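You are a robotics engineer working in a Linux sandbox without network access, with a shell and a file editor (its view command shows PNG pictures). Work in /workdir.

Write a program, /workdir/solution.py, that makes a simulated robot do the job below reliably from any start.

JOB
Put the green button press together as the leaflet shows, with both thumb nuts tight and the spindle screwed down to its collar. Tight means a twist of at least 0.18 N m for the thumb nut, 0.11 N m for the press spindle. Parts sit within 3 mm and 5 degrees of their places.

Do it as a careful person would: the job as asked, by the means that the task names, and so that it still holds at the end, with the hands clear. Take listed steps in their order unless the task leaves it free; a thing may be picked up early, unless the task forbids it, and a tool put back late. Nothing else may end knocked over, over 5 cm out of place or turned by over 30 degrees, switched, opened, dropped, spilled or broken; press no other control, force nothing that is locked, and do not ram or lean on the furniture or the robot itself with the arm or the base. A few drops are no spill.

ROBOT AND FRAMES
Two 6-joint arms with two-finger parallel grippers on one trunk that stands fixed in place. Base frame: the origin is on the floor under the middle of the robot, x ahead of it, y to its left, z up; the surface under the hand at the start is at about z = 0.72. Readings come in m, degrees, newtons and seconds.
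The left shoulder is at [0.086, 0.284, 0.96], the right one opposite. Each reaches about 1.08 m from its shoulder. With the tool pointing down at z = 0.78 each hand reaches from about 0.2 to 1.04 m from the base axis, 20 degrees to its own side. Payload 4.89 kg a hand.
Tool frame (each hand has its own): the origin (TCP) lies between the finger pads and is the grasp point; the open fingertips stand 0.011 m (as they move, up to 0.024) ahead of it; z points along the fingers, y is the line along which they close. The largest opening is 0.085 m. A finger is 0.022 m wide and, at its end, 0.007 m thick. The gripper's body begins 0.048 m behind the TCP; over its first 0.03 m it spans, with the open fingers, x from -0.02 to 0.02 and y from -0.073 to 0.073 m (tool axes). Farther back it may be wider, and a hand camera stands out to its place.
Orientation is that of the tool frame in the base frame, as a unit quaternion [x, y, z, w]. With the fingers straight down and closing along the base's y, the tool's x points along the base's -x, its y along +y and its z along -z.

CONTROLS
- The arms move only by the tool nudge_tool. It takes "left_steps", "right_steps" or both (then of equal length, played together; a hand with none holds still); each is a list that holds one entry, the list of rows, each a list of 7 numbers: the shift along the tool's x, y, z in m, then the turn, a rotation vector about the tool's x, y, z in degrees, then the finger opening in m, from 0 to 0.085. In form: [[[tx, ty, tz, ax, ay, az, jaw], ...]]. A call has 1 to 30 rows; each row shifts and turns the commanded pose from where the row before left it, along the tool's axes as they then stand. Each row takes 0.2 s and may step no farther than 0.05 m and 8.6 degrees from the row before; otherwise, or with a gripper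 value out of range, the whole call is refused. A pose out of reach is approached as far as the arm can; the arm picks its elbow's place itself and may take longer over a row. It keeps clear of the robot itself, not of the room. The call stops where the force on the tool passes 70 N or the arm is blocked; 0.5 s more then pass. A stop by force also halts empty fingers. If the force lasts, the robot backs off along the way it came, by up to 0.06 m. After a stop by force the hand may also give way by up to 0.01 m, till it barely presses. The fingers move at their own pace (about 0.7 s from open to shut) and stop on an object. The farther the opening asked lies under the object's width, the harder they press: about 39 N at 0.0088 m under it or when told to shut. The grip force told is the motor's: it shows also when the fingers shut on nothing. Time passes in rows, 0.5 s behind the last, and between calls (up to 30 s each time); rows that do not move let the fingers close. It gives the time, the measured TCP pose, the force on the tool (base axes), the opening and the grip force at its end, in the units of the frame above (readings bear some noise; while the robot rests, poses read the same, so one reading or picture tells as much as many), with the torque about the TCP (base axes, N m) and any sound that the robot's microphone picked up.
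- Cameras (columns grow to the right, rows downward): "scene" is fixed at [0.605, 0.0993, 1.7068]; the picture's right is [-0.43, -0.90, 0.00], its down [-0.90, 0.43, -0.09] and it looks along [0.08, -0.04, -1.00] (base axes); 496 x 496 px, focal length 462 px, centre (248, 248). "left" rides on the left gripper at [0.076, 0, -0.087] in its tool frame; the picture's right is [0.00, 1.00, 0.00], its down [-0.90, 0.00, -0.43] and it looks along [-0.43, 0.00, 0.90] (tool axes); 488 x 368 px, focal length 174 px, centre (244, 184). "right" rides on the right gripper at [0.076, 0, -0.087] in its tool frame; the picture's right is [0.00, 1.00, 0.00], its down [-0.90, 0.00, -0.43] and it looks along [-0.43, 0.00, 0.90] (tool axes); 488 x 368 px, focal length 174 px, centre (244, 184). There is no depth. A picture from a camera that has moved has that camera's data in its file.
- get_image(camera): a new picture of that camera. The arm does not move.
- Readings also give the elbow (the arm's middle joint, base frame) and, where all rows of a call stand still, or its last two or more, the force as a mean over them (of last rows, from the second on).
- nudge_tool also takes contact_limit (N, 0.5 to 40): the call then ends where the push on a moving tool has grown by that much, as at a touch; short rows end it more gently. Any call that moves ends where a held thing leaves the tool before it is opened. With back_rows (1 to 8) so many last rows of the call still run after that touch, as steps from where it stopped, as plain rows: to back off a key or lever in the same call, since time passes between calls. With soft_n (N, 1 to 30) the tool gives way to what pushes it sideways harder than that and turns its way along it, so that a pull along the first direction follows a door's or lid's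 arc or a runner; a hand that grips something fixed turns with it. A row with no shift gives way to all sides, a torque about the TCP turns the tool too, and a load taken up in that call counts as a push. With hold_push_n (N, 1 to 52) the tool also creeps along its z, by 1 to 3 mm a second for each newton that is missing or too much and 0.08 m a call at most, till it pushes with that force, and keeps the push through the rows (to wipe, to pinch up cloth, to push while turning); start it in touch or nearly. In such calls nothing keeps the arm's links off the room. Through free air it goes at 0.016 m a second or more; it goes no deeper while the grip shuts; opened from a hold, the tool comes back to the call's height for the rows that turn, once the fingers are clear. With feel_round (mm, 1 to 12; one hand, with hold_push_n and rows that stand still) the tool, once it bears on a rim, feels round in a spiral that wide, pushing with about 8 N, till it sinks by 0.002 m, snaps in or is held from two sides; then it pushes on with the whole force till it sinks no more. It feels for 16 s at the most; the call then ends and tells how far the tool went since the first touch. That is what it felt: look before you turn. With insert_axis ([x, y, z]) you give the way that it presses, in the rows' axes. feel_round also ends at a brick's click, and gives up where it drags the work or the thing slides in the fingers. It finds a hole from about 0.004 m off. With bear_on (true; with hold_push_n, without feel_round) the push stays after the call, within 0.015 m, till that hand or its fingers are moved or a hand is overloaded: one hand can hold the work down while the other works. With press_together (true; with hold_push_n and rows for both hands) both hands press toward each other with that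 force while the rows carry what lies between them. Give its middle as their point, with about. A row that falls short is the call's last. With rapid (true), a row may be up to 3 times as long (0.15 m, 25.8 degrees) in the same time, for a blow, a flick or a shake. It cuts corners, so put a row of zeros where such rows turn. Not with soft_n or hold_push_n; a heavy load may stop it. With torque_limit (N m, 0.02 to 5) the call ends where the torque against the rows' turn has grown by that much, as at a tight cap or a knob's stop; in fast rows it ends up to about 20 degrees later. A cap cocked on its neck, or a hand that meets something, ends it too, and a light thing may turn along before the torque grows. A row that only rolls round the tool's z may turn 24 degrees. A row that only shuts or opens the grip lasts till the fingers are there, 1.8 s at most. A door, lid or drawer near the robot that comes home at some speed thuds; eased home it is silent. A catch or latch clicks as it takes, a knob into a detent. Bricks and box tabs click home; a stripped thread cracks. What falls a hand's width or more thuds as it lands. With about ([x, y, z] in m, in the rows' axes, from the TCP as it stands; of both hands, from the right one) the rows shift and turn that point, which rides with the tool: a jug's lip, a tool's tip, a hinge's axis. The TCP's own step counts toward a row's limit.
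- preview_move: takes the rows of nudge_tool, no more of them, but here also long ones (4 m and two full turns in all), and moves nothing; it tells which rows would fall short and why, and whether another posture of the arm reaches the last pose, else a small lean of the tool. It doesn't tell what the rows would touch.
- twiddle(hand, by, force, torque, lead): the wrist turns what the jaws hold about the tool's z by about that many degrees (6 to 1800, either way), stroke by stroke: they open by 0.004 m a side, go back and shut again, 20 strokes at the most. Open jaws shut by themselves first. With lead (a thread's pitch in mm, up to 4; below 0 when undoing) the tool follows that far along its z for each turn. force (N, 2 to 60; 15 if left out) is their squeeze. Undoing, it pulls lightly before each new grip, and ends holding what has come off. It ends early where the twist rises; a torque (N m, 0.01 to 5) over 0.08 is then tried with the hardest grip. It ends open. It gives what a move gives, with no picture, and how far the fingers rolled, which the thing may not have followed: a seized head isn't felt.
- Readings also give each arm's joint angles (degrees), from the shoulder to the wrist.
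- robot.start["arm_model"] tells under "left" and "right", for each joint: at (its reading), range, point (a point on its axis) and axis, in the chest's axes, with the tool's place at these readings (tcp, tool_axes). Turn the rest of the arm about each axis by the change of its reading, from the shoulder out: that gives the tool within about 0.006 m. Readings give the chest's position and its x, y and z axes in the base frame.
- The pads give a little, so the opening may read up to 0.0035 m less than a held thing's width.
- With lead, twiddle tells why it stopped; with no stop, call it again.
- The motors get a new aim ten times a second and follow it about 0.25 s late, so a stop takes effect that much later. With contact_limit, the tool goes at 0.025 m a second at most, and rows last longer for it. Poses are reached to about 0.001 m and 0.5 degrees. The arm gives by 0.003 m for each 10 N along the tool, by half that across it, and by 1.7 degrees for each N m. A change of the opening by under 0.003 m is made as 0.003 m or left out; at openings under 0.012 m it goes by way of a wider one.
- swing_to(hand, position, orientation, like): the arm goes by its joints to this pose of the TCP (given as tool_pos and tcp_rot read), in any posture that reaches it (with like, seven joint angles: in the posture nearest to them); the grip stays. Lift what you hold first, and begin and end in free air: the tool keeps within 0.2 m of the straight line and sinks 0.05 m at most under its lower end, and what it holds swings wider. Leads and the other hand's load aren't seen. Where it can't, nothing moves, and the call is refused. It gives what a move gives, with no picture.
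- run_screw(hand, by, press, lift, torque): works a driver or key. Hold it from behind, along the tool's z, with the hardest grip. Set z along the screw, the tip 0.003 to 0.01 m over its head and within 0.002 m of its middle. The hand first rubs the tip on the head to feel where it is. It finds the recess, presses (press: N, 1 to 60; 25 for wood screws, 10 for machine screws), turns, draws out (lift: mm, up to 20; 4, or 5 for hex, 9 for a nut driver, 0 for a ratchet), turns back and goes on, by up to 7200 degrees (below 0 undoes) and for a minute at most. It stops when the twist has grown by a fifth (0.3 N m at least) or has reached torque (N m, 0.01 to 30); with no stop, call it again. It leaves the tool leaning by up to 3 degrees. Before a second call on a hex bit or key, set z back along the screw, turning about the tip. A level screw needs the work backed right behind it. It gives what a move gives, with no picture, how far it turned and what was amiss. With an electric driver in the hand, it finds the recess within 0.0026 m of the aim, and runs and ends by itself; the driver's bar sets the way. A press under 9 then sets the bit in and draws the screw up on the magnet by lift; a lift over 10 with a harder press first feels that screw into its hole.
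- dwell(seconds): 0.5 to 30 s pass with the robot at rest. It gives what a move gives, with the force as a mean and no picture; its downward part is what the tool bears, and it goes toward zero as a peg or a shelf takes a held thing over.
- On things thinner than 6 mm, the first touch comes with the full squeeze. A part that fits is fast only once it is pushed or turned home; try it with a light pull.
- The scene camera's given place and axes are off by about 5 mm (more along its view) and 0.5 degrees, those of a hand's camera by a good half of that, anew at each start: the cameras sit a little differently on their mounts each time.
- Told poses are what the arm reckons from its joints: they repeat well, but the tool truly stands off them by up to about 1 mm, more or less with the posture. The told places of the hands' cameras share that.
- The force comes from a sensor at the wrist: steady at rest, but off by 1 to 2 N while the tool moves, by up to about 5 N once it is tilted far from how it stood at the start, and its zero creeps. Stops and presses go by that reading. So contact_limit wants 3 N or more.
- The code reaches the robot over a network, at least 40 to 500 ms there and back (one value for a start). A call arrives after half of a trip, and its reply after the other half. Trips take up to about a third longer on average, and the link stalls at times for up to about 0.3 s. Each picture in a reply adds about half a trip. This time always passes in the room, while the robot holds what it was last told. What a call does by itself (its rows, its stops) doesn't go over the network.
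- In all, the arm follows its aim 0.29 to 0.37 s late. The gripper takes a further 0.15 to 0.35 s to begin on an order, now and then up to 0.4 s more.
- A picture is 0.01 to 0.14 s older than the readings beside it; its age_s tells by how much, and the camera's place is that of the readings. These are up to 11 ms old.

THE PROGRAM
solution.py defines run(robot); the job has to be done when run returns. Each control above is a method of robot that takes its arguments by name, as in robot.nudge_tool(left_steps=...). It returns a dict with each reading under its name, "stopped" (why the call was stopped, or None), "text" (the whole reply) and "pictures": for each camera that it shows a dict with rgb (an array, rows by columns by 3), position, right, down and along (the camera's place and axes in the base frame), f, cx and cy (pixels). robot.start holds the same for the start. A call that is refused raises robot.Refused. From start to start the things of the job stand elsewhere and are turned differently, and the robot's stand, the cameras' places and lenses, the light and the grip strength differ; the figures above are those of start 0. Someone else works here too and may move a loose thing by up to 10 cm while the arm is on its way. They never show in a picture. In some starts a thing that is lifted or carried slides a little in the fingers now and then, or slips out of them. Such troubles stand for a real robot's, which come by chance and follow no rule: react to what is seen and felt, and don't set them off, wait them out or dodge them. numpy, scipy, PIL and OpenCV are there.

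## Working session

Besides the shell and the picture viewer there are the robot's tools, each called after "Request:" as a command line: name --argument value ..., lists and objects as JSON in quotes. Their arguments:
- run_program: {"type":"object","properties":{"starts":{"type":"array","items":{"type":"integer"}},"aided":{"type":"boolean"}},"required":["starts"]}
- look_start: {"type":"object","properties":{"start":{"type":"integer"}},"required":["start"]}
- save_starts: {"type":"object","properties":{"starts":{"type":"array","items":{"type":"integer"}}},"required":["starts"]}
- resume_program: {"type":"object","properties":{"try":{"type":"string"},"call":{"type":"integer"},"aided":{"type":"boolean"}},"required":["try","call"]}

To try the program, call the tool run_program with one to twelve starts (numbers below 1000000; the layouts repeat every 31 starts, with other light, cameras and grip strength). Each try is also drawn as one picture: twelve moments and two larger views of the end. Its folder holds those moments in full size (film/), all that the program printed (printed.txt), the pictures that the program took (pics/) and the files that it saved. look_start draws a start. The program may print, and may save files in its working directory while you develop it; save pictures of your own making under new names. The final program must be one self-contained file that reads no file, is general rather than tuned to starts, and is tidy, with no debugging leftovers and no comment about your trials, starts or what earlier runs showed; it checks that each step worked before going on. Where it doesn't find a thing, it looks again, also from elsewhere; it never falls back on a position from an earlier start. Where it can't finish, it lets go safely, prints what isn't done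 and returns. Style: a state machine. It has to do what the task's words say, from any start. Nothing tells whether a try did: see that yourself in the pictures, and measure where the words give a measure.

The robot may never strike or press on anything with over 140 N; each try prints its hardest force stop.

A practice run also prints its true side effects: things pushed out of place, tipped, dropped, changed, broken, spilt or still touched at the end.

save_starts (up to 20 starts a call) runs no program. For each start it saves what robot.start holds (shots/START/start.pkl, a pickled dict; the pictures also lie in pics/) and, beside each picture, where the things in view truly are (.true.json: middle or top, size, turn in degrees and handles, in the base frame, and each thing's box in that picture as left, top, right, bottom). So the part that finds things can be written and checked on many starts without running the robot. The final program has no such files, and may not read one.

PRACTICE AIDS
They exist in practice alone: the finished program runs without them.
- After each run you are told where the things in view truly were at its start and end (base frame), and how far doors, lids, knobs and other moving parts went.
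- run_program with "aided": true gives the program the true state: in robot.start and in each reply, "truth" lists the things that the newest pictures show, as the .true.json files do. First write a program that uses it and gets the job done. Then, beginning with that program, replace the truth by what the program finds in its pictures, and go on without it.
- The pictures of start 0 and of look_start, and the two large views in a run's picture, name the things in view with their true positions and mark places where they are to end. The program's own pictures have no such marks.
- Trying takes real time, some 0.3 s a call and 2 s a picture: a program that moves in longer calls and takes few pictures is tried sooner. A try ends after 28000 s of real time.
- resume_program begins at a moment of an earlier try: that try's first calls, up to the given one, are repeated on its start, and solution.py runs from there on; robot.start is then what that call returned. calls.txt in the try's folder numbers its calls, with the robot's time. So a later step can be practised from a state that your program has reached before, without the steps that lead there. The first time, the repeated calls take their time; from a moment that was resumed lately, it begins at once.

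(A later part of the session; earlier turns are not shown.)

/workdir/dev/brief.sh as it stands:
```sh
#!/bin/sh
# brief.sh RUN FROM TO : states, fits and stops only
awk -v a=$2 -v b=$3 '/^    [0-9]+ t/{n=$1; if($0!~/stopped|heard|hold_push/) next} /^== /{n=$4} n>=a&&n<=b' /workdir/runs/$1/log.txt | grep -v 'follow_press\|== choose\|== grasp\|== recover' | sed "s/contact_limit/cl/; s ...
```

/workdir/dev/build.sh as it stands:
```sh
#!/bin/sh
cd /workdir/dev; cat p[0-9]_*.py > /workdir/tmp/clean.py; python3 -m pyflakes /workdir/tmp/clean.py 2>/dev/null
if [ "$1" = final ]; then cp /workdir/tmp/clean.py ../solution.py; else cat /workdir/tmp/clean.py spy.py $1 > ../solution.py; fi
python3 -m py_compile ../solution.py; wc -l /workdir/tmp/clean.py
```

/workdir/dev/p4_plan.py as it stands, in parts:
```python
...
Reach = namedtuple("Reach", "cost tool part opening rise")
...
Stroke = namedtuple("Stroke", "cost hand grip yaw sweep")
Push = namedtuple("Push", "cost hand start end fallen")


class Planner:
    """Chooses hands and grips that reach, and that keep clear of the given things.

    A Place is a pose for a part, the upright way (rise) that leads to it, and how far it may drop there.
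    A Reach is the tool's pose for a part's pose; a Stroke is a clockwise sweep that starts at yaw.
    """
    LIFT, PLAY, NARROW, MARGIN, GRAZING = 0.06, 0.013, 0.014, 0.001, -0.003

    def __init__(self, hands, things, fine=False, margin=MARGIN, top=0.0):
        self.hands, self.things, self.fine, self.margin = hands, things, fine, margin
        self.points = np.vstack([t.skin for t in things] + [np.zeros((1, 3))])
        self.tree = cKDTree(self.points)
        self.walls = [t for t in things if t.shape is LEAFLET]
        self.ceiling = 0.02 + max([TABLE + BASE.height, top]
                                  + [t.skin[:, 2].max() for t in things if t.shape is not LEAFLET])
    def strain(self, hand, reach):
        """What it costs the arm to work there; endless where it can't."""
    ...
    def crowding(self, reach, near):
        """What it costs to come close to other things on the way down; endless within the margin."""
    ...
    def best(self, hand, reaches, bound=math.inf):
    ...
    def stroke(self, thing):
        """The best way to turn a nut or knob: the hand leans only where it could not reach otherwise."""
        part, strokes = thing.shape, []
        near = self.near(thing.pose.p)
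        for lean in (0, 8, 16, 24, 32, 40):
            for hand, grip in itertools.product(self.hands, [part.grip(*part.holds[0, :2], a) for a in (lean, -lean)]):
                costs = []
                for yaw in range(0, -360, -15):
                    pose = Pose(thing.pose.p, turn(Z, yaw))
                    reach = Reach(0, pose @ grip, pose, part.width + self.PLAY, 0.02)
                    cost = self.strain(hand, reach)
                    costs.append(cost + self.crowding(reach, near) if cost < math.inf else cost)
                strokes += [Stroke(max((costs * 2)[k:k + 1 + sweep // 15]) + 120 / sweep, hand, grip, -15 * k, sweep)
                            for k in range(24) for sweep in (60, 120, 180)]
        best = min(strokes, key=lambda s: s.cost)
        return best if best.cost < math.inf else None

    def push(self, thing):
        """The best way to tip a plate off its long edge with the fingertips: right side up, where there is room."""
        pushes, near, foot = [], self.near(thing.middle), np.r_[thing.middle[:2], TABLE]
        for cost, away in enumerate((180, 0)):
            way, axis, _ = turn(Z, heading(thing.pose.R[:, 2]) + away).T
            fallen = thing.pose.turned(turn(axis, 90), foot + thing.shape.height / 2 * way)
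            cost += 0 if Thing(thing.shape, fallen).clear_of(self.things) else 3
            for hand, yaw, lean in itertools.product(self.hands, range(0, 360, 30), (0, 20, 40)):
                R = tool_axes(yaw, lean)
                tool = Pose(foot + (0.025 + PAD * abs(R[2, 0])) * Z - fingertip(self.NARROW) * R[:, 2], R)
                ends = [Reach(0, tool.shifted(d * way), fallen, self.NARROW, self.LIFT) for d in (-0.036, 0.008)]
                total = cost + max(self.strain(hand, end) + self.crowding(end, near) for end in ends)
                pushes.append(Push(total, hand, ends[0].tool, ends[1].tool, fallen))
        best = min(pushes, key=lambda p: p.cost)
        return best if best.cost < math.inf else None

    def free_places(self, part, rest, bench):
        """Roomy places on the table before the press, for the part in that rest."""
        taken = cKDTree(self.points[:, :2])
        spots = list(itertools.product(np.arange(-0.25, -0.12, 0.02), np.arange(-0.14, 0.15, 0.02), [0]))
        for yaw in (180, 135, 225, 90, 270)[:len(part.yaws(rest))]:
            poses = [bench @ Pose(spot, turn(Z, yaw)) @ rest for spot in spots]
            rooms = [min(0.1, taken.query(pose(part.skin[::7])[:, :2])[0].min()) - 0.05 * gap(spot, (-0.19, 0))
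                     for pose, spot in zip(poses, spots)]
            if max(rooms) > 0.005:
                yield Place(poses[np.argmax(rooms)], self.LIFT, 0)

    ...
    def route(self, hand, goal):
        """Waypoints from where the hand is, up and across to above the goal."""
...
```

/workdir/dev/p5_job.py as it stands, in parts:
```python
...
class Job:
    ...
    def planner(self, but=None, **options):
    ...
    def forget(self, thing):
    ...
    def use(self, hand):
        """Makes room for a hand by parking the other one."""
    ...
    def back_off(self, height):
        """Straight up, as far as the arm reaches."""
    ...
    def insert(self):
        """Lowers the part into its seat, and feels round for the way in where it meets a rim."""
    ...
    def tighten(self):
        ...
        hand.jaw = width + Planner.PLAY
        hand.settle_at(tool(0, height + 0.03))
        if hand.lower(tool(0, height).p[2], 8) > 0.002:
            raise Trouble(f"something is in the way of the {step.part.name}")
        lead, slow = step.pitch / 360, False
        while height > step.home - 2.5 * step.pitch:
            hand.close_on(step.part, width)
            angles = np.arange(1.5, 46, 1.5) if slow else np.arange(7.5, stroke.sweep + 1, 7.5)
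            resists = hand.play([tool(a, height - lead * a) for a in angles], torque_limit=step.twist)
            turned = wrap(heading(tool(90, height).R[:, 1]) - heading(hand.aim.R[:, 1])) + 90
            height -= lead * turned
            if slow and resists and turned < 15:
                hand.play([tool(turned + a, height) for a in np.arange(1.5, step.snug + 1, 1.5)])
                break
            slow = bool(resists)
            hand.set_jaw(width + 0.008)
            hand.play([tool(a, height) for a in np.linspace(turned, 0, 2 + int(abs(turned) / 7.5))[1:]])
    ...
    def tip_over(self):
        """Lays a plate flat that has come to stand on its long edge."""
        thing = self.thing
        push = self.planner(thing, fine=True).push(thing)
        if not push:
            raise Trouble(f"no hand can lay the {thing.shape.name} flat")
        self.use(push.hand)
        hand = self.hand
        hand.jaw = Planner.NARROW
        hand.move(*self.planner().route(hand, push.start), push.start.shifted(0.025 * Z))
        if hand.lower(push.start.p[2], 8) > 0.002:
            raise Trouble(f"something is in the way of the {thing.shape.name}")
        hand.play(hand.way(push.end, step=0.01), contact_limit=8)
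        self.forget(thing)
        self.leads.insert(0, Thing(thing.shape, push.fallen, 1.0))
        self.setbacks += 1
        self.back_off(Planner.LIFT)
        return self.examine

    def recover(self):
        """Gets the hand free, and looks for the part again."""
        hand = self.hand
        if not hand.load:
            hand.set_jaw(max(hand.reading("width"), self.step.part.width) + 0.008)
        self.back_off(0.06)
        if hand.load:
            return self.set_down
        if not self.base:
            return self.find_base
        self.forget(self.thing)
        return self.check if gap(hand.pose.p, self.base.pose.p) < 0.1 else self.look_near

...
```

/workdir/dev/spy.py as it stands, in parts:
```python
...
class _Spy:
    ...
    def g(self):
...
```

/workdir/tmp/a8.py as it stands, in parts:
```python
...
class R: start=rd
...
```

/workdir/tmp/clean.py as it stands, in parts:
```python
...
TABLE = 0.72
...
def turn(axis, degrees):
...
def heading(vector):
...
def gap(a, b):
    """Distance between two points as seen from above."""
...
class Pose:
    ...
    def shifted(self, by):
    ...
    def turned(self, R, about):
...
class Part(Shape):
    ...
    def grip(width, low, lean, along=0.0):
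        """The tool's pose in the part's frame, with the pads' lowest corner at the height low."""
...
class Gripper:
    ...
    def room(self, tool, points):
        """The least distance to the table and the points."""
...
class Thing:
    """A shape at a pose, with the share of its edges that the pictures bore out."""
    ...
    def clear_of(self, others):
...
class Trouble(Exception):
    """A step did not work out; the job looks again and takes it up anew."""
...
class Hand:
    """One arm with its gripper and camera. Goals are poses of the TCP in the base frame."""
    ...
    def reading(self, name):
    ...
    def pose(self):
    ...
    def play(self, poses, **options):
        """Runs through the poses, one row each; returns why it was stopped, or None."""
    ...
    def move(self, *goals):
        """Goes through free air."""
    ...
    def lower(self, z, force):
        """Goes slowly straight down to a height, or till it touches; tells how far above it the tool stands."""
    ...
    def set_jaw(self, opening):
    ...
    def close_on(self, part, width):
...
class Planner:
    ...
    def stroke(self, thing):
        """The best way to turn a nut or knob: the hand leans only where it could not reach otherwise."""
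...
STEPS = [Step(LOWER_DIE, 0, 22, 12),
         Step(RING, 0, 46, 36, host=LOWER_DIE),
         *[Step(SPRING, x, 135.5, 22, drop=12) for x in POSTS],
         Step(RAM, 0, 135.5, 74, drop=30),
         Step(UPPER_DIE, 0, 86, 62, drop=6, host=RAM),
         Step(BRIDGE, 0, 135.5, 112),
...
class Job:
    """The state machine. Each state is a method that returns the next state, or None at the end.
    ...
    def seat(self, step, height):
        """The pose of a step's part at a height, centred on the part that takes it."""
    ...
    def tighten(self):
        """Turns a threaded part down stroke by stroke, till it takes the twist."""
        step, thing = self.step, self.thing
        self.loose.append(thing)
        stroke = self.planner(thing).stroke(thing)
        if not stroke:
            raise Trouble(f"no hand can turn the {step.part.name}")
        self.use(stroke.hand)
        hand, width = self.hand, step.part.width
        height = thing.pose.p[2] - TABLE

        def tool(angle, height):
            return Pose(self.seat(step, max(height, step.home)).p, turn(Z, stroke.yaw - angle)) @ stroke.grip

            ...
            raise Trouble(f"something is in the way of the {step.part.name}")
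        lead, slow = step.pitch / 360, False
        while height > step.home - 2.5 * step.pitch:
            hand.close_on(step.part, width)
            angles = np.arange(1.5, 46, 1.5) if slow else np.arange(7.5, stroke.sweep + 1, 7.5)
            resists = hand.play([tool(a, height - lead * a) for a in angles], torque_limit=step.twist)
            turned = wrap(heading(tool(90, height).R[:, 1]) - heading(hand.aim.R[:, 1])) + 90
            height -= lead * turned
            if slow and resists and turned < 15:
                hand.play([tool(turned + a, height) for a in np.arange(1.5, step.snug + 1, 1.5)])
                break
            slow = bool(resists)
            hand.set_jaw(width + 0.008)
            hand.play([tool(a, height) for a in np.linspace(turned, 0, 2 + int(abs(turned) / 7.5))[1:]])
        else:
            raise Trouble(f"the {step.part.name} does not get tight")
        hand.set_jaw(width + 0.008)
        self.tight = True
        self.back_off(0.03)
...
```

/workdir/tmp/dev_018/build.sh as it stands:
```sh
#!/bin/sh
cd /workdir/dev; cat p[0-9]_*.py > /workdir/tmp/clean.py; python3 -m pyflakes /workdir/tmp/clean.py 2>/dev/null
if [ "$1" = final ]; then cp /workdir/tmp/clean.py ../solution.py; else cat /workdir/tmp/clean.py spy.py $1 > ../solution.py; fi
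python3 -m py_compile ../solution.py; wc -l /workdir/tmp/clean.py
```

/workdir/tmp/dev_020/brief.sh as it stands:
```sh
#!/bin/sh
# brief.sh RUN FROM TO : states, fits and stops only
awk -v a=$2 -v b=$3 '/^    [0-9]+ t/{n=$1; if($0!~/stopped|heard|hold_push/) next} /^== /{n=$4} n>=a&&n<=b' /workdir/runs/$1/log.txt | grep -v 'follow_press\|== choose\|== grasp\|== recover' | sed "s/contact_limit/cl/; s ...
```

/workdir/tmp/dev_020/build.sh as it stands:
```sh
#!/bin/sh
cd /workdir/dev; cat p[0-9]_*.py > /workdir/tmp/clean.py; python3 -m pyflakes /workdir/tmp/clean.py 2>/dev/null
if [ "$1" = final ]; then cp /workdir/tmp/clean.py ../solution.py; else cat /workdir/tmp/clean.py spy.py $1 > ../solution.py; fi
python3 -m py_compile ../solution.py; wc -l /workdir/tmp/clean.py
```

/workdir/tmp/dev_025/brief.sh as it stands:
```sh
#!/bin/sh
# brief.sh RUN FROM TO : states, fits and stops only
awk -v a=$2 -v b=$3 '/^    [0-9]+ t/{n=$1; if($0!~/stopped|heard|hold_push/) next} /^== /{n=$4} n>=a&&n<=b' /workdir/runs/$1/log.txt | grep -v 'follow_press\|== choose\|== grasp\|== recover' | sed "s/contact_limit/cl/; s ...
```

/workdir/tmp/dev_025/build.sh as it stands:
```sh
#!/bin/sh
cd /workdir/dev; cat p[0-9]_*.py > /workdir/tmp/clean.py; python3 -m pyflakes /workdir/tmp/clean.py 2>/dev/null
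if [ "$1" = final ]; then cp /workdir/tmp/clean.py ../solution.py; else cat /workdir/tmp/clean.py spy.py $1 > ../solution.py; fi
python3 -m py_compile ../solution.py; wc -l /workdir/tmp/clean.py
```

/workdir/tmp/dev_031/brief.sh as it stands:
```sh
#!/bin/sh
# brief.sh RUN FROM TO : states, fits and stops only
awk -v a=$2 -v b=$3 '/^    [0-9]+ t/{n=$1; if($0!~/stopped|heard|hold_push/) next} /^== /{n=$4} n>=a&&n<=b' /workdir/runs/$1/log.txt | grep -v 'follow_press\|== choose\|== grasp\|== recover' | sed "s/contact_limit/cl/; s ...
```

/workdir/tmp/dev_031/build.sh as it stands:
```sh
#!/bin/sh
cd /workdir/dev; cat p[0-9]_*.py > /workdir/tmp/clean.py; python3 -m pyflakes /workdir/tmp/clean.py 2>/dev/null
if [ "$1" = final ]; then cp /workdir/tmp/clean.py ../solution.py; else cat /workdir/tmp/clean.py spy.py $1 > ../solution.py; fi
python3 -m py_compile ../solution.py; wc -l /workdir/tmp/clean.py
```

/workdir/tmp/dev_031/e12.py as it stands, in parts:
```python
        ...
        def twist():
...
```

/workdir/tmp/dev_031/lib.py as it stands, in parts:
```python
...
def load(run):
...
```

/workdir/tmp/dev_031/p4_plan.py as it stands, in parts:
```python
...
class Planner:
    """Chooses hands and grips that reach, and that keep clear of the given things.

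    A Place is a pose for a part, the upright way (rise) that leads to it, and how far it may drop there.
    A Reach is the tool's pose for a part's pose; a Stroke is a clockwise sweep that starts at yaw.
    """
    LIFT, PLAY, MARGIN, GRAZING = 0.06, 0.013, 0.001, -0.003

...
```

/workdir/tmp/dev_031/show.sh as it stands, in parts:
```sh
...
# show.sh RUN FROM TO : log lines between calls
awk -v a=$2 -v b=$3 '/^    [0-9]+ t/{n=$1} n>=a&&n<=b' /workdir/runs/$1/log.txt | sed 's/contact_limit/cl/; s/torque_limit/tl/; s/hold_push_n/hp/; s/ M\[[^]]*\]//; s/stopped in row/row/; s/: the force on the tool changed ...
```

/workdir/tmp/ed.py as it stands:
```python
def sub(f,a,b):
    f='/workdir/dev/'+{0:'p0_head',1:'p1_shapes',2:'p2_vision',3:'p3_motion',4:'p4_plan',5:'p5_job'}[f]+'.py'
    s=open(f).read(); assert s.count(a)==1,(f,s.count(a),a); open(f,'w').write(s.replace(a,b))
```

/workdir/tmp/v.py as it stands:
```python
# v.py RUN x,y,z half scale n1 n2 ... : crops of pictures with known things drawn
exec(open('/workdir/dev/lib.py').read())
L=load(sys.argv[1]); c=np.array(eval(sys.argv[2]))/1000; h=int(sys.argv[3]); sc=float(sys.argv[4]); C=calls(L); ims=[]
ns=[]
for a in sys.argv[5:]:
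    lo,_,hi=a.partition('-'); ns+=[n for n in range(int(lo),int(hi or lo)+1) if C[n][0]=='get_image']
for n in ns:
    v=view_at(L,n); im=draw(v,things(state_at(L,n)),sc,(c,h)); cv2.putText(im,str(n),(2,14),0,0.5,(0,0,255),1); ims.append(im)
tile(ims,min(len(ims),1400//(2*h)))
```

Request:
run_program --starts '[382,389]'

```text
start 382: the program ran to its end; ended at 1004 s after 398 calls; force stops 0; side effects: none; picture: runs/034_start382/film.png
truly, at the start (base frame, m): lower die middle [0.759, -0.185, 0.737], turned -2.0 degrees; die ring middle [0.743, 0.0, 0.731], turned -1.0 degrees; die spring middle [0.751, 0.215, 0.746], turned -40.0 degrees; die spring middle [0.682, 0.309, 0.746], turned 177.0 degrees; ram plate middle [0.901, 0.282, 0.726], turned 150.0 degrees; upper die middle [0.717, -0.128, 0.737], turned 38.0 degrees; press bridge middle [0.627, 0.193, 0.73], turned -100.0 degrees; thumb nut middle [0.687, 0.036, 0.727], turned 114.0 degrees; thumb nut middle [0.823, -0.116, 0.727], turned -58.0 degrees; press spindle middle [0.941, -0.215, 0.736], turned -20.0 degrees; press base middle [0.835, 0.075, 0.788], turned -90.0 degrees; large flower button middle [0.755, -0.319, 0.724], turned 106.0 degrees
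truly, at the end (base frame, m): lower die middle [0.835, 0.075, 0.749], turned 31.0 degrees; die ring middle [0.835, 0.075, 0.767], turned -22.0 degrees; die spring middle [0.835, 0.015, 0.768], turned -64.0 degrees; die spring middle [0.835, 0.134, 0.768], turned 154.0 degrees; ram plate middle [0.836, 0.075, 0.8], turned 90.0 degrees; upper die middle [0.836, 0.074, 0.799], turned 32.0 degrees; press bridge middle [0.836, 0.075, 0.842], turned 90.0 degrees; thumb nut middle [0.835, 0.135, 0.855], turned -129.0 degrees; thumb nut middle [0.835, 0.015, 0.855], turned 62.0 degrees; press spindle middle [0.836, 0.075, 0.856], turned -94.0 degrees; brooch back middle [0.74, -0.44, 0.735], turned -95.0 degrees; brooch back middle [0.74, -0.505, 0.735], turned 4.0 degrees; brooch back middle [0.74, -0.57, 0.735], turned 103.0 degrees
The press is put together.

start 389: the program ran to its end; ended at 951 s after 394 calls; force stops 0; side effects: none; picture: runs/034_start389/film.png
truly, at the start (base frame, m): lower die middle [0.796, -0.19, 0.737], turned 105.0 degrees; die ring middle [0.863, -0.308, 0.731], turned 20.0 degrees; die spring middle [0.599, -0.097, 0.746], turned -139.0 degrees; die spring middle [0.604, 0.086, 0.746], turned 98.0 degrees; ram plate middle [0.697, 0.132, 0.726], turned -94.0 degrees; upper die middle [0.683, -0.087, 0.737], turned 46.0 degrees; press bridge middle [0.929, 0.168, 0.73], turned -91.0 degrees; thumb nut middle [0.782, 0.173, 0.727], turned -134.0 degrees; thumb nut middle [0.873, 0.021, 0.727], turned 77.0 degrees; press spindle middle [0.948, -0.167, 0.736], turned 29.0 degrees; press base middle [0.785, -0.025, 0.788], turned -90.0 degrees; large flower button middle [0.705, -0.419, 0.724], turned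 106.0 degrees
truly, at the end (base frame, m): lower die middle [0.785, -0.025, 0.749], turned 123.0 degrees; die ring middle [0.786, -0.025, 0.767], turned 56.0 degrees; die spring middle [0.785, -0.086, 0.768], turned -141.0 degrees; die spring middle [0.785, 0.035, 0.768], turned 90.0 degrees; ram plate middle [0.785, -0.026, 0.8], turned -90.0 degrees; upper die middle [0.785, -0.026, 0.799], turned 58.0 degrees; press bridge middle [0.785, -0.026, 0.842], turned -90.0 degrees; thumb nut middle [0.785, 0.035, 0.855], turned -14.0 degrees; thumb nut middle [0.785, -0.085, 0.855], turned -143.0 degrees; press spindle middle [0.785, -0.026, 0.856], turned -88.0 degrees; brooch back middle [0.69, -0.54, 0.735], turned -95.0 degrees; large flower button middle [0.705, -0.419, 0.724], turned 106.0 degrees; brooch back middle [0.69, -0.605, 0.735], turned 4.0 degrees
The press is put together.
```

```bash
cd /workdir; awk '/^== tighten/{on=1; n++; k=0} /^== check/{if(on&&n<3){for(i=c-13;i<=c;i++) print L[i]; print "--"}; on=0} on{L[++c]=$0; if(++k<14&&n==2)print}' runs/034_start389/log.txt | sed "s/torque_limit/tl/; s/stopped in row/row/; s/: the torque.*//" | cut -c1-130; sed -n '222,236p;370,392p' runs/033_start389/calls.txt | tr '\n' ';' | sed 's/ s nudge_tool//g'; python3 - <<'EOF'
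import pickle
f=open('/workdir/runs/034_start389/log.pkl','rb'); g={'left':0,'right':0}
while True:
    try: e=pickle.load(f)
    except EOFError: break
    if e[0]=='nudge_tool':
        for s in g: g[s]=max(g[s],e[2][s+'_gripper_force'])
print(g)
EOF
```

```text
    231 t501 r 25  p(785.3 -84.7 875.8) F(0.5 -0.6 0.4) M[0.09, 0.08, 0.01] w38.2 
    232 t502 r 1  p(785.2 -84.7 875.8) F(-0.2 -0.7 0.3) M[0.09, 0.08, 0.02] w28.9 
    233 t505 r 24 {'tl': 0.21} p(785.2 -84.7 875.6) F(-0.1 0.0 -0.3) M[0.01, 0.02, -0.26] w28.9 row 8 (right hand)
    234 t506 r 1  p(785.2 -84.7 875.6) F(-0.1 -0.1 -0.3) M[0.02, 0.0, 0.0] w38.2 
    235 t508 r 7  p(785.4 -84.8 876.3) F(0.1 -0.8 -0.3) M[0.11, 0.01, 0.01] w38.2 
    236 t510 r 1  p(785.2 -84.9 876.4) F(-1.3 -1.0 0.0) M[0.09, -0.08, 0.05] w29.6 
    237 t514 r 30 {'tl': 0.21} p(785.1 -85.1 876.3) F(0.0 -0.3 0.0) M[0.07, 0.07, -0.13] w29.3 row 18 (right hand)
    238 t516 r 1  p(785.1 -85.1 876.3) F(0.5 -0.5 -0.1) M[0.09, 0.07, 0.01] w38.2 
    239 t517 r 4  p(785.6 -85.3 876.1) F(0.0 -0.5 -0.2) M[0.08, 0.01, 0.01] w38.2 
    240 t518 r 1  p(785.4 -85.2 876.4) F(-0.5 -0.9 0.2) M[0.05, 0.18, 0.03] w29.6 
    241 t520 r 30 {'tl': 0.21} p(785.4 -85.1 876.3) F(0.2 -0.8 0.3) M[0.12, 0.05, -0.06] w29.6 row 3 (right hand)
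    242 t526 r 30  p(785.2 -84.7 876.1) F(-0.3 -0.4 -0.2) M[0.06, 0.01, 0.09] w29.6 
    243 t528 r 1  p(785.2 -84.7 876.1) F(0.2 -0.4 -0.2) M[0.05, 0.03, 0.01] w37.8 
    244 t529 r 3  p(785.6 -85.2 906.4) F(0.2 -1.0 -0.3) M[0.15, 0.04, 0.0] w37.8 
--
== tighten call 264 step 8
    265 t569 l 17  p(737.5 89.1 913.3) F(-0.1 -0.7 -0.8) M[0.12, 0.0, 0.02] w85.0 
    267 t571 l 5  p(785.0 34.6 913.2) F(-0.2 -0.4 -1.2) M[0.07, 0.0, 0.01] w85.0 
  fit[follow_press] press base m0.70 at(784.1 -24.5 787.7) d(-0.7 0.6 -0.0) r(0.0 -0.0 -0.0)
    269 t573 l 3  p(784.4 35.3 912.3) F(0.1 -0.2 -1.2) M[0.05, 0.02, 0.01] w42.9 
    270 t575 l 3 {'contact_limit': 8} p(784.3 35.4 882.5) F(0.1 -0.6 -0.7) M[0.1, 0.03, 0.02] w42.9 
    271 t577 l 1  p(784.8 35.2 882.4) F(2.4 -1.0 -0.7) M[0.04, -0.05, 0.01] w30.0 
    272 t583 l 24 {'tl': 0.21} p(784.9 34.8 882.1) F(4.0 -1.6 -0.7) M[0.0, -0.01, 0.05] w30.0 
    273 t584 l 1  p(784.9 34.8 882.1) F(-0.6 0.0 -1.0) M[0.02, -0.07, 0.02] w38.2 
    274 t590 l 24  p(784.5 35.1 882.3) F(-0.3 -0.2 -0.8) M[0.03, -0.03, 0.01] w38.2 
    275 t591 l 1  p(784.9 35.0 882.4) F(1.3 -1.1 -1.1) M[0.08, -0.13, 0.01] w30.0 
    276 t597 l 24 {'tl': 0.21} p(784.8 34.8 881.8) F(4.2 -1.9 -1.2) M[0.06, 0.06, 0.03] w30.0 
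    277 t599 l 1  p(784.9 34.7 881.8) F(-0.2 -0.2 -0.9) M[0.04, 0.0, -0.01] w37.8 
    310 t717 l 24  p(784.5 35.2 876.1) F(-0.1 -1.0 -0.9) M[0.15, 0.0, 0.0] w37.8 
    311 t718 l 1  p(785.0 35.1 876.2) F(1.8 -1.5 -0.5) M[0.12, -0.09, 0.01] w30.0 
    312 t724 l 24 {'tl': 0.21} p(784.8 34.7 875.7) F(0.0 -0.1 -0.6) M[0.05, 0.03, 0.03] w30.0 
    313 t725 l 1  p(784.8 34.7 875.7) F(0.1 0.0 -0.5) M[0.02, 0.03, 0.01] w38.2 
    314 t731 l 24  p(784.0 35.3 875.7) F(0.1 -0.6 -1.1) M[0.1, 0.02, -0.01] w38.2 
    315 t732 l 1  p(784.9 34.9 876.1) F(3.0 -1.1 -0.7) M[0.06, 0.05, 0.01] w30.0 
    316 t736 l 24 {'tl': 0.21} p(784.7 34.7 876.0) F(0.2 -1.0 -0.6) M[0.16, 0.06, -0.23] w29.3 row 12 (left hand)
    317 t737 l 1  p(784.6 34.7 876.0) F(0.4 -0.9 -1.3) M[0.15, 0.07, 0.01] w38.2 
    318 t740 l 10  p(784.3 35.4 876.0) F(-0.2 -0.6 -0.9) M[0.1, -0.02, 0.0] w38.2 
    319 t741 l 1  p(784.8 35.3 876.2) F(3.6 -1.4 -1.5) M[0.05, -0.08, 0.01] w30.0 
    320 t744 l 30 {'tl': 0.21} p(785.1 35.4 876.4) F(0.5 -0.9 -0.2) M[0.1, 0.03, -0.16] w28.9 row 11 (left hand)
    321 t751 l 30  p(784.2 34.9 876.4) F(2.6 -4.4 -0.8) M[0.09, 0.0, 0.17] w30.0 
    322 t753 l 1  p(784.2 34.9 876.4) F(0.2 -0.6 -0.6) M[0.09, 0.04, 0.01] w38.2 
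    323 t754 l 3  p(784.1 35.6 906.4) F(0.0 -0.2 -1.2) M[0.05, 0.03, 0.0] w37.8 
--
222 450.4;223 456.2;224 457.5;225 463.1;226 464.5;227 470.2;228 471.6;229 477.1;230 478.5;231 484.3;232 485.8;233 491.4;234 492.8;235 498.5;236 500.1;370 844.9;371 846.6;372 852.2;373 853.6;374 855.7;375 857.1;376 859.3;377 860.6;378 864.8;379 866.0;380 867.3;381 868.9;382 872.6;383 874.0;384 875.3;385 877.1;386 881.2;387 882.5;388 883.9;389 885.3;390 889.0;391 890.2;392 891.5;{'left': 21.6, 'right': 21.7}
```

```bash
cd /workdir; cat > dev/e13.py <<'EOF'

def run(robot):
    readings = dict(robot.start)
    hands = [Hand(robot, readings, s) for s in ('left', 'right')]
    hand = min(hands, key=lambda h: h.pose.p[2])
    def nut():
        r = robot.get_image(camera=hand.side)
        things = r['truth']['things'] if isinstance(r['truth'], dict) else r['truth']
        return min((t for t in things if t['name'] == 'thumb nut'), key=lambda t: gap(t['centre'], hand.pose.p))
    n = nut()
    c = np.array(n['centre']); start = hand.pose; hand.jaw = 0
    tool = lambda a: start.turned(turn(Z, -a), c)
    def say(what):
        print(f"{what}: nut {nut()['yaw']:.0f} M {hand.reading('moment')[2]:.2f} w {hand.reading('width')*1000:.1f}", end=' | ')
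    say('begin'); hand.set_jaw(0.038); hand.set_jaw(0)
    for a in range(-2, -50, -2):
        hand.play([tool(a + 1), tool(a)]); say(f'{a}')
    print()
    for a in range(-46, 50, 3):
        hand.play([tool(a - 1.5), tool(a)]); say(f'{a}')
    hand.set_jaw(0.038); say('open')
EOF
dev/build.sh e13.py
```

```text
1642 /workdir/tmp/clean.py
```

Request:
resume_program --try "034_start389" --call 321 --aided true

```text
start 389: the program ran to its end; ended at 830 s after 118 calls; force stops 0; side effects: none; picture: runs/035_start389/film.png
truly, at the start (base frame, m): lower die middle [0.796, -0.19, 0.737], turned 105.0 degrees; die ring middle [0.863, -0.308, 0.731], turned 20.0 degrees; die spring middle [0.599, -0.097, 0.746], turned -139.0 degrees; die spring middle [0.604, 0.086, 0.746], turned 98.0 degrees; ram plate middle [0.697, 0.132, 0.726], turned -94.0 degrees; upper die middle [0.683, -0.087, 0.737], turned 46.0 degrees; press bridge middle [0.929, 0.168, 0.73], turned -91.0 degrees; thumb nut middle [0.782, 0.173, 0.727], turned -134.0 degrees; thumb nut middle [0.873, 0.021, 0.727], turned 77.0 degrees; press spindle middle [0.948, -0.167, 0.736], turned 29.0 degrees; press base middle [0.785, -0.025, 0.788], turned -90.0 degrees; large flower button middle [0.705, -0.419, 0.724], turned 106.0 degrees
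truly, at the end (base frame, m): lower die middle [0.785, -0.025, 0.749], turned 123.0 degrees; die ring middle [0.786, -0.025, 0.767], turned 56.0 degrees; die spring middle [0.785, -0.086, 0.768], turned -141.0 degrees; die spring middle [0.785, 0.035, 0.768], turned 90.0 degrees; ram plate middle [0.785, -0.026, 0.8], turned -90.0 degrees; upper die middle [0.785, -0.026, 0.799], turned 58.0 degrees; press bridge middle [0.785, -0.026, 0.842], turned -90.0 degrees; thumb nut middle [0.785, 0.035, 0.855], turned -16.0 degrees; thumb nut middle [0.785, -0.085, 0.855], turned -143.0 degrees; press spindle middle [0.948, -0.167, 0.736], turned 29.0 degrees; press base middle [0.785, -0.025, 0.788], turned -90.0 degrees; spindle block middle [0.875, -0.155, 0.74], turned -90.0 degrees; press leaflet middle [1.071, 0.005, 0.853], turned -90.0 degrees; brooch back middle [0.69, -0.54, 0.735], turned -95.0 degrees; large flower button middle [0.705, -0.419, 0.724], turned 106.0 degrees; brooch back middle [0.69, -0.605, 0.735], turned 4.0 degrees
begin: nut -14 M 0.17 w 30.0 | -2: nut -14 M -0.08 w 30.0 | -4: nut -14 M -0.09 w 29.6 | -6: nut -14 M 0.07 w 29.6 | -8: nut -14 M -0.02 w 29.6 | -10: nut -14 M 0.04 w 29.3 | -12: nut -14 M -0.09 w 29.3 | -14: nut -14 M -0.18 w 28.9 | -16: nut -13 M -0.22 w 29.3 | -18: nut -11 M -0.21 w 29.3 | -20: nut -9 M -0.18 w 29.3 | -22: nut -7 M -0.14 w 29.3 | -24: nut -5 M -0.11 w 29.3 | -26: nut -3 M -0.10 w 29.3 | -28: nut -1 M -0.08 w 29.3 | -30: nut 1 M -0.06 w 29.3 | -32: nut 3 M -0.07 w 29.3 | -34: nut 5 M -0.07 w 29.3 | -36: nut 7 M -0.04 w 29.3 | -38: nut 9 M -0.04 w 29.3 | -40: nut 11 M -0.03 w 29.3 | -42: nut 13 M -0.03 w 29.3 | -44: nut 15 M -0.02 w 29.3 | -46: nut 17 M -0.03 w 29.3 | -48: nut 19 M -0.02 w 29.3 | 
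-46: nut 18 M 0.03 w 29.3 | -43: nut 15 M 0.03 w 29.3 | -40: nut 12 M 0.04 w 29.3 | -37: nut 10 M 0.05 w 28.9 | -34: nut 7 M 0.07 w 28.9 | -31: nut 4 M 0.08 w 28.9 | -28: nut 1 M 0.13 w 28.9 | -25: nut -2 M 0.14 w 28.9 | -22: nut -5 M 0.15 w 28.9 | -19: nut -7 M 0.15 w 28.9 | -16: nut -10 M 0.23 w 29.3 | -13: nut -12 M 0.26 w 29.3 | -10: nut -14 M 0.29 w 29.3 | -7: nut -14 M 0.23 w 29.6 | -4: nut -14 M 0.24 w 29.6 | -1: nut -14 M 0.21 w 30.0 | 2: nut -15 M 0.18 w 30.0 | 5: nut -15 M 0.11 w 30.0 | 8: nut -15 M 0.12 w 30.0 | 11: nut -15 M -0.05 w 29.6 | 14: nut -15 M 0.00 w 29.3 | 17: nut -15 M 0.14 w 29.3 | 20: nut -15 M 0.27 w 29.3 | 23: nut -15 M 0.29 w 29.6 | 26: nut -15 M 0.24 w 29.6 | 29: nut -16 M 0.19 w 30.0 | 32: nut -16 M 0.17 w 30.0 | 35: nut -16 M 0.14 w 30.0 | 38: nut -16 M 0.12 w 30.0 | 41: nut -16 M 0.08 w 29.6 | 44: nut -16 M 0.02 w 29.6 | 47: nut -16 M 0.03 w 29.3 | open: nut -16 M 0.01 w 38.2 |
```

```bash
cd /workdir; cat > /tmp/e.py <<'EOF'
exec(open('/workdir/tmp/ed.py').read())
sub(5, """            if slow and resists and turned < 15:
                hand.play([tool(turned + a, height) for a in np.arange(1.5, step.snug + 1, 1.5)])
""", """            if slow and resists and (turned < 15 or height < step.home - step.pitch):
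                hand.play([tool(a, height) for a in np.arange(turned, min(turned + step.snug, stroke.sweep), 1.5) + 1.5])
""")
sub(5, '''        """Turns a threaded part down stroke by stroke, till it takes the twist."""
''', '''        """Turns a threaded part down stroke by stroke, till it takes the twist.

        A stop in a fast stroke is tried again slowly. It counts if it comes early, or if the part must be home by then.
        """
''')
EOF
python3 /tmp/e.py; cat > dev/e14.py <<'EOF'
_init = Job.__init__
def init(self, robot):
    robot.start['pictures'] = {s: robot.get_image(camera=s)['pictures'][s] for s in ('left', 'right')}
    _init(self, robot)
Job.__init__ = init
_survey = Job.survey
def survey(self):
    if not self.mounted:
        for step in STEPS[:6]: self.mounted.append(Thing(step.part, self.seat(step, step.home)))
    return _survey(self)
Job.survey = survey
_choose = Job.choose
def choose(self):
    if len(self.mounted) >= 7: return self.finish
    return _choose(self)
Job.choose = choose
EOF
dev/build.sh e14.py; awk '$2>380 && $2<470' runs/033_start382/calls.txt | tr '\n' ';' | sed 's/ s nudge_tool//g; s/ s get_image/i/g'; awk 'length>120' tmp/clean.py
```

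```text
1645 /workdir/tmp/clean.py
178 380.8;179 381.0i;180 386.2;181 386.5i;182 393.1;183 393.3i;184 396.1;185 396.4i;186 401.0;187 401.2i;188 407.0;189 407.3i;190 410.3;191 410.5i;192 417.4;193 417.6i;194 420.4;195 420.7i;196 424.1;197 424.3i;198 427.1;199 427.4i;200 430.2;201 430.4i;202 435.4;203 435.7i;204 439.9;205 443.8;206 444.1i;207 446.9;208 447.1i;209 451.9;210 452.1i;211 458.0;212 458.2i;213 461.2;214 461.4i;215 468.3;216 468.5i;                hand.play([tool(a, height) for a in np.arange(turned, min(turned + step.snug, stroke.sweep), 1.5) + 1.5])
```

```bash
cd /workdir; cat > /tmp/e.py <<'EOF'
exec(open('/workdir/tmp/ed.py').read())
sub(5, """                hand.play([tool(a, height) for a in np.arange(turned, min(turned + step.snug, stroke.sweep), 1.5) + 1.5])
""", """                last = min(turned + step.snug, stroke.sweep)
                hand.play([tool(a + 1.5, height) for a in np.arange(turned, last, 1.5)])
""")
EOF
python3 /tmp/e.py; dev/build.sh e14.py; awk 'length>120' tmp/clean.py
```

```text
1646 /workdir/tmp/clean.py
```

Request:
resume_program --try "033_start382" --call 186

```text
start 382: the program ran to its end; ended at 1295 s after 305 calls; force stops 0; side effects: none; picture: runs/036_start382/film.png
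truly, at the start (base frame, m): lower die middle [0.759, -0.185, 0.737], turned -2.0 degrees; die ring middle [0.743, 0.0, 0.731], turned -1.0 degrees; die spring middle [0.751, 0.215, 0.746], turned -40.0 degrees; die spring middle [0.682, 0.309, 0.746], turned 177.0 degrees; ram plate middle [0.901, 0.282, 0.726], turned 150.0 degrees; upper die middle [0.717, -0.128, 0.737], turned 38.0 degrees; press bridge middle [0.627, 0.193, 0.73], turned -100.0 degrees; thumb nut middle [0.687, 0.036, 0.727], turned 114.0 degrees; thumb nut middle [0.823, -0.116, 0.727], turned -58.0 degrees; press spindle middle [0.941, -0.215, 0.736], turned -20.0 degrees; press base middle [0.835, 0.075, 0.788], turned -90.0 degrees; large flower button middle [0.755, -0.319, 0.724], turned 106.0 degrees
truly, at the end (base frame, m): lower die middle [0.835, 0.074, 0.749], turned 31.0 degrees; die ring middle [0.835, 0.074, 0.767], turned -22.0 degrees; die spring middle [0.836, 0.015, 0.768], turned -65.0 degrees; die spring middle [0.835, 0.134, 0.768], turned 163.0 degrees; ram plate middle [0.835, 0.075, 0.8], turned 90.0 degrees; upper die middle [0.835, 0.075, 0.799], turned 36.0 degrees; press bridge middle [0.715, 0.19, 0.738], turned -90.0 degrees; thumb nut middle [0.687, 0.036, 0.727], turned 114.0 degrees; thumb nut middle [0.823, -0.116, 0.727], turned -58.0 degrees; press spindle middle [0.941, -0.215, 0.736], turned -20.0 degrees; brooch back middle [0.74, -0.44, 0.735], turned -95.0 degrees; brooch back middle [0.74, -0.505, 0.735], turned 4.0 degrees; brooch back middle [0.74, -0.57, 0.735], turned 103.0 degrees
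Setback: the press bridge is missing.
Setback: the press bridge is missing.
Setback: the press bridge is missing.
Setback: the press bridge is missing.
Setback: the press bridge is missing.
Not done: press bridge, thumb nut, thumb nut, press spindle
```

```bash
cd /workdir; dev/brief.sh 036_start382 0 110 200 | head -60
```

```text
== find_base 2 step 0
search 2 
== survey 10 step 6
fit[survey] press base m0.56 at(834 74 787) d(-0 -0 -0) r(-0 -0 0)
search 2 leaflet:0.70(1027 39 720)
search 5 spindle block:0.84(924 -55 740) thumb nut:0.76(822 -116 727) thumb nut:0.71(686 36 727)
fit[take_stock] thumb nut m0.77 at(822 -116 727) d(0 0 0) r(0 0 -0)
fit[take_stock] thumb nut m0.73 at(686 36 727) d(-0 -0 -0) r(-0 0 0)
fit[take_stock] spindle block m0.85 at(924 -55 740) d(-0 0 0) r(-0 -0 -0)
strays press bridge 
strays press spindle 0.50(940 -214 735)t72 0.22(837 -319 757)t180
strays press bridge 
== seek 28 step 6
fit[take_stock] thumb nut m0.74 at(822 -116 727) d(-0 0 0) r(0 0 0)
fit[take_stock] thumb nut m0.74 at(686 36 727) d(0 -0 -0) r(0 0 0)
fit[take_stock] spindle block m0.85 at(924 -55 740) d(-0 0 0) r(-0 -0 -0)
strays press bridge 0.45(627 192 737)t90
strays press spindle 0.49(940 -215 735)t72 0.18(817 -413 735)t72 0.18(753 -319 757)t180 0.13(611 131 757)t180
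strays press bridge 0.45(627 192 737)t90
seen press bridge flat0.14 m0.14 at(834 75 842) t1
== examine 73 step 6
fit[identify] press bridge m0.64 at(627 192 737) d(0 -0 0) r(0 0 0)
seen press bridge flat0.64 m0.64 at(627 192 737) t90
== tip_over 80 step 6
== examine 84 step 6
fit[identify] press bridge m0.10 at(655 188 730) d(0 0 0) r(-0 0 1)
seen press bridge flat0.10 m0.10 at(655 188 730) t0
== seek 90 step 6
```

```bash
cd /workdir; awk '/^== tip_over/{on=1} /^== seek/{if(on)exit} on' runs/036_start382/log.txt | cut -c1-170; dev/brief.sh 036_start382 90 400 200 | grep -v "take_stock\|spindle" | head -40; python3 tmp/v.py 036_start382 670,190,735 170 2 73-90
```

```text
== tip_over call 80 step 6
    81 t644 l 21  p(592.5 199.9 794.8) F(0.1 0.2 -0.4) M[-0.04, 0.03, -0.03] w14.1 
    82 t646 l 3 {'contact_limit': 8} p(592.4 199.8 769.9) F(0.9 0.4 -0.6) M[-0.05, 0.15, -0.03] w14.1 
    83 t649 l 5 {'contact_limit': 8} p(635.9 192.1 770.1) F(-0.6 0.4 0.0) M[-0.05, 0.08, -0.03] w14.1 
    84 t650 l 4  p(635.7 192.0 829.9) F(0.3 0.1 -0.2) M[-0.01, 0.05, -0.05] w14.1 
== examine call 84 step 6
    85 t656 l 26  p(655.4 188.5 799.3) F(0.0 0.4 0.0) M[-0.06, -0.01, -0.03] w85.1 
    87 t663 l 26  p(655.3 188.4 802.0) F(0.6 1.3 -0.2) M[-0.19, 0.08, -0.07] w85.1 
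    89 t669 l 26  p(655.0 188.8 789.3) F(0.5 0.6 -0.1) M[-0.1, 0.06, -0.01] w85.1 
  fit[identify] press bridge m0.10 at(655.5 188.4 730.0) d(0.7 0.4 0.0) r(-0.0 0.0 1.0)
  seen press bridge flat0.10 m0.10 at(655.5 188.4 730.0) t0
== choose call 90 step 6
== seek 90 step 6
strays press bridge 
strays press bridge 
seen press bridge flat0.14 m0.14 at(835 75 842) t1
== seek 135 step 6
strays press bridge 0.43(656 190 737)t90
strays press bridge 0.43(656 190 737)t90
seen press bridge flat0.13 m0.13 at(835 75 842) t1
== examine 180 step 6
fit[identify] press bridge m0.70 at(656 190 737) d(0 -0 0) r(0 -0 0)
seen press bridge flat0.70 m0.70 at(656 190 737) t90
== tip_over 187 step 6
== examine 191 step 6
fit[identify] press bridge m0.09 at(683 190 730) d(-0 -0 -0) r(-0 0 1)
seen press bridge flat0.09 m0.09 at(683 190 730) t0
== seek 197 step 6
strays press bridge 0.47(685 190 737)t90
strays press bridge 0.47(685 190 737)t90
== examine 242 step 6
fit[identify] press bridge m0.66 at(685 190 737) d(0 -0 0) r(0 -0 0)
seen press bridge flat0.66 m0.66 at(685 190 737) t90
== tip_over 249 step 6
== examine 253 step 6
fit[identify] press bridge m0.09 at(712 189 730) d(-0 -0 0) r(-0 0 -0)
seen press bridge flat0.09 m0.09 at(712 189 730) t0
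== seek 259 step 6
strays press bridge 0.52(714 190 737)t90
== give_up 304 step 6
```

View /workdir/tmp/m.png

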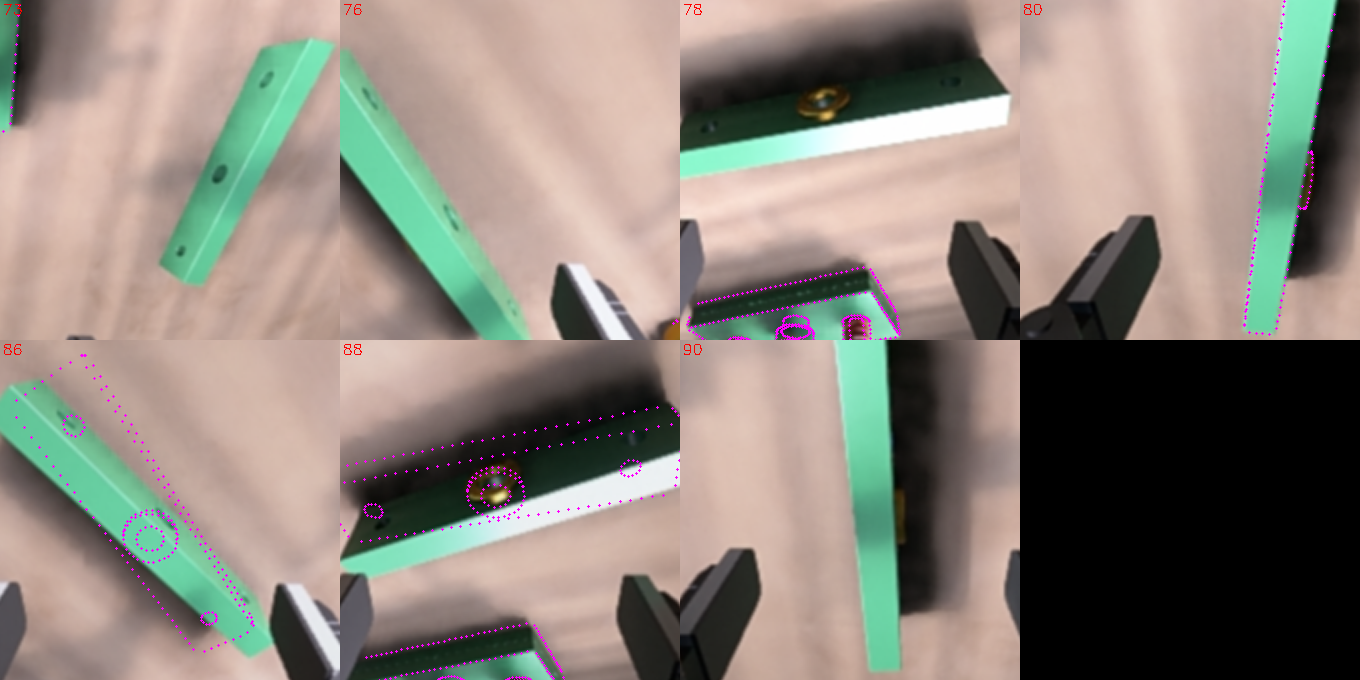

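```bash
cd /workdir; cat > /tmp/e.py <<'EOF'
exec(open('/workdir/tmp/ed.py').read())
s=open('/workdir/dev/p4_plan.py').read()
a=s.index("    def push(self, thing):"); b=s.index("    def free_places(self")
sub(4, s[a:b], '''    def tipping(self, thing):
        """The best way to tilt a plate off its long edge, by its faces: right side up, where there is room."""
        part, ways, near = thing.shape, [], self.near(thing.middle)
        thickness = part.solids[0].z1
        foot = np.r_[thing.pose(thickness / 2 * Z)[:2], TABLE]
        for cost, away in enumerate((180, 0)):
            ahead, axis, _ = turn(Z, heading(thing.pose.R[:, 2]) + away).T
            pivot = foot + thickness / 2 * ahead
            fallen = thing.pose.turned(turn(axis, 90), pivot)
            cost += 0 if Thing(part, fallen).clear_of(self.things) else 3
            for hand, yaw, along, lean in itertools.product(self.hands, (0, 180), (-0.04, 0.04), range(-45, 46, 15)):
                tool = Pose(foot, turn(Z, heading(axis) + yaw)) @ part.grip(thickness, 0.025, lean, along)
                tools = [tool.turned(turn(axis, a), pivot) for a in range(0, 41, 5)]
                out = tools[-1] @ Pose(-0.03 * Z)
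                reaches = [Reach(0, t, fallen, thickness + self.PLAY, 0.03) for t in (tool, tools[-1], out)]
                worst = max(self.strain(hand, r) + self.crowding(r, near) for r in reaches)
                ways.append(Tipping(cost + worst, hand, thickness, tools, out, fallen))
        return cheapest(ways)

''')
sub(4, 'Push = namedtuple("Push", "cost hand start end fallen")\n', '''Tipping = namedtuple("Tipping", "cost hand width tools out fallen")


def cheapest(plans):
    return min((p for p in plans if p.cost < math.inf), key=lambda p: p.cost, default=None)
''')
sub(4, """        best = min(strokes, key=lambda s: s.cost)
        return best if best.cost < math.inf else None
""", """        return cheapest(strokes)
""")
sub(4, "LIFT, PLAY, NARROW, MARGIN, GRAZING = 0.06, 0.013, 0.014, 0.001, -0.003", "LIFT, PLAY, MARGIN, GRAZING = 0.06, 0.013, 0.001, -0.003")
s=open('/workdir/dev/p5_job.py').read()
a=s.index("        push = self.planner(thing"); b=s.index("    def recover(self):")
sub(5, s[a:b], '''        plan = self.planner(thing, fine=True).tipping(thing)
        if not plan:
            raise Trouble(f"no hand can lay the {thing.shape.name} flat")
        self.use(plan.hand)
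        hand, first, opening = self.hand, plan.tools[0], plan.width + Planner.PLAY
        hand.jaw = opening
        hand.move(*self.planner().route(hand, first), first.shifted(0.025 * Z))
        if hand.lower(first.p[2], 8) > 0.002:
            raise Trouble(f"something is in the way of the {thing.shape.name}")
        hand.close_on(thing.shape, plan.width)
        hand.play(plan.tools, contact_limit=20)
        hand.set_jaw(opening)
        hand.move(plan.out)
        self.forget(thing)
        self.leads.insert(0, Thing(thing.shape, plan.fallen, 1.0))
        self.setbacks += 1
        self.back_off(0.03)
        return self.examine

''')
EOF
python3 /tmp/e.py; dev/build.sh e14.py; awk 'length>120' tmp/clean.py; cat tmp/a8.py | head -30
```

```text
1655 /workdir/tmp/clean.py
exec(open('/workdir/dev/lib.py').read())
rd=pickle.load(open('/workdir/shots/0/start.pkl','rb'))
class R: start=rd
def job_for(s,spin=None):
    J=Job(R); T=truth_of(s); things=[]
    for t in T:
        if t['name'] in SH and not any(q.shape.name==t['name'] and gap(q.middle,t['centre'])<0.015 for q in things):
            sh=SH[t['name']]; yaw=spin if sh is SPINDLE else t['yaw']
            things.append(Thing(sh,Pose((*t['centre'][:2],TABLE),turn(Z,yaw))@sh.rests[0]))
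    if not any(t.shape is BASE for t in things):
        things.append(Thing(BASE,Pose({9:(.835,-.075,.72),20:(.785,.025,.72),21:(.835,.025,.72),28:(.935,.025,.72)}.get(s,(.8,0,.72)),turn(Z,90))))
    J.base=b=[t for t in things if t.shape is BASE][0]
    J.bench=F=Pose(b.pose.p,turn(Z,wrap(heading(b.pose.R[:,1]),180)))
    J.fixtures=[Thing(LEAFLET,F@Pose((0.16 if s==28 else 0.195,0.02,0))@LEAFLET.rests[0])]+[t for t in things if t.shape is BLOCK]
    J.loose=[t for t in things if t.shape not in (BASE,BLOCK)]
    return J
tl=lambda r:round(r.tool.tilt(-Z))
def step(J):
    out=''
    for k in range(5):
        st=J.choose()
        if st.__name__=='choose': return out+'FAIL'
        if st.__name__=='seek': return 'none'
        tr=J.plan; out+=f"{tr.hand.side[0]}{tl(tr.pick)}/{tl(tr.put)}:{tr.cost:.1f}"+('' if tr.grip.width==J.thing.shape.width else f'w{tr.grip.width*1000:.0f}')
        J.thing.pose=tr.put.part
        if J.direct: return out
        out+='>'
    return out+'LOOP'
def advance(J):
    p=J.step.part; c=[t for t in J.loose if t.shape is p]
```

Request:
resume_program --try "033_start382" --call 186

```text
start 382: the program ran to its end; ended at 866 s after 177 calls; force stops 0; side effects: none; picture: runs/037_start382/film.png
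truly, at the start (base frame, m): lower die middle [0.759, -0.185, 0.737], turned -2.0 degrees; die ring middle [0.743, 0.0, 0.731], turned -1.0 degrees; die spring middle [0.751, 0.215, 0.746], turned -40.0 degrees; die spring middle [0.682, 0.309, 0.746], turned 177.0 degrees; ram plate middle [0.901, 0.282, 0.726], turned 150.0 degrees; upper die middle [0.717, -0.128, 0.737], turned 38.0 degrees; press bridge middle [0.627, 0.193, 0.73], turned -100.0 degrees; thumb nut middle [0.687, 0.036, 0.727], turned 114.0 degrees; thumb nut middle [0.823, -0.116, 0.727], turned -58.0 degrees; press spindle middle [0.941, -0.215, 0.736], turned -20.0 degrees; press base middle [0.835, 0.075, 0.788], turned -90.0 degrees; large flower button middle [0.755, -0.319, 0.724], turned 106.0 degrees
truly, at the end (base frame, m): lower die middle [0.835, 0.074, 0.749], turned 31.0 degrees; die ring middle [0.835, 0.074, 0.767], turned -22.0 degrees; die spring middle [0.836, 0.015, 0.768], turned -65.0 degrees; die spring middle [0.835, 0.134, 0.768], turned 163.0 degrees; ram plate middle [0.835, 0.075, 0.8], turned 90.0 degrees; upper die middle [0.835, 0.075, 0.799], turned 36.0 degrees; press bridge middle [0.835, 0.074, 0.842], turned 90.0 degrees; thumb nut middle [0.687, 0.036, 0.727], turned 114.0 degrees; thumb nut middle [0.823, -0.116, 0.727], turned -58.0 degrees; press spindle middle [0.941, -0.215, 0.736], turned -20.0 degrees; brooch back middle [0.74, -0.44, 0.735], turned -95.0 degrees; brooch back middle [0.74, -0.505, 0.735], turned 4.0 degrees
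Setback: the press bridge is missing.
Setback: the press bridge is missing.
Setback: the press bridge slipped out of the fingers.
The press is put together.
```

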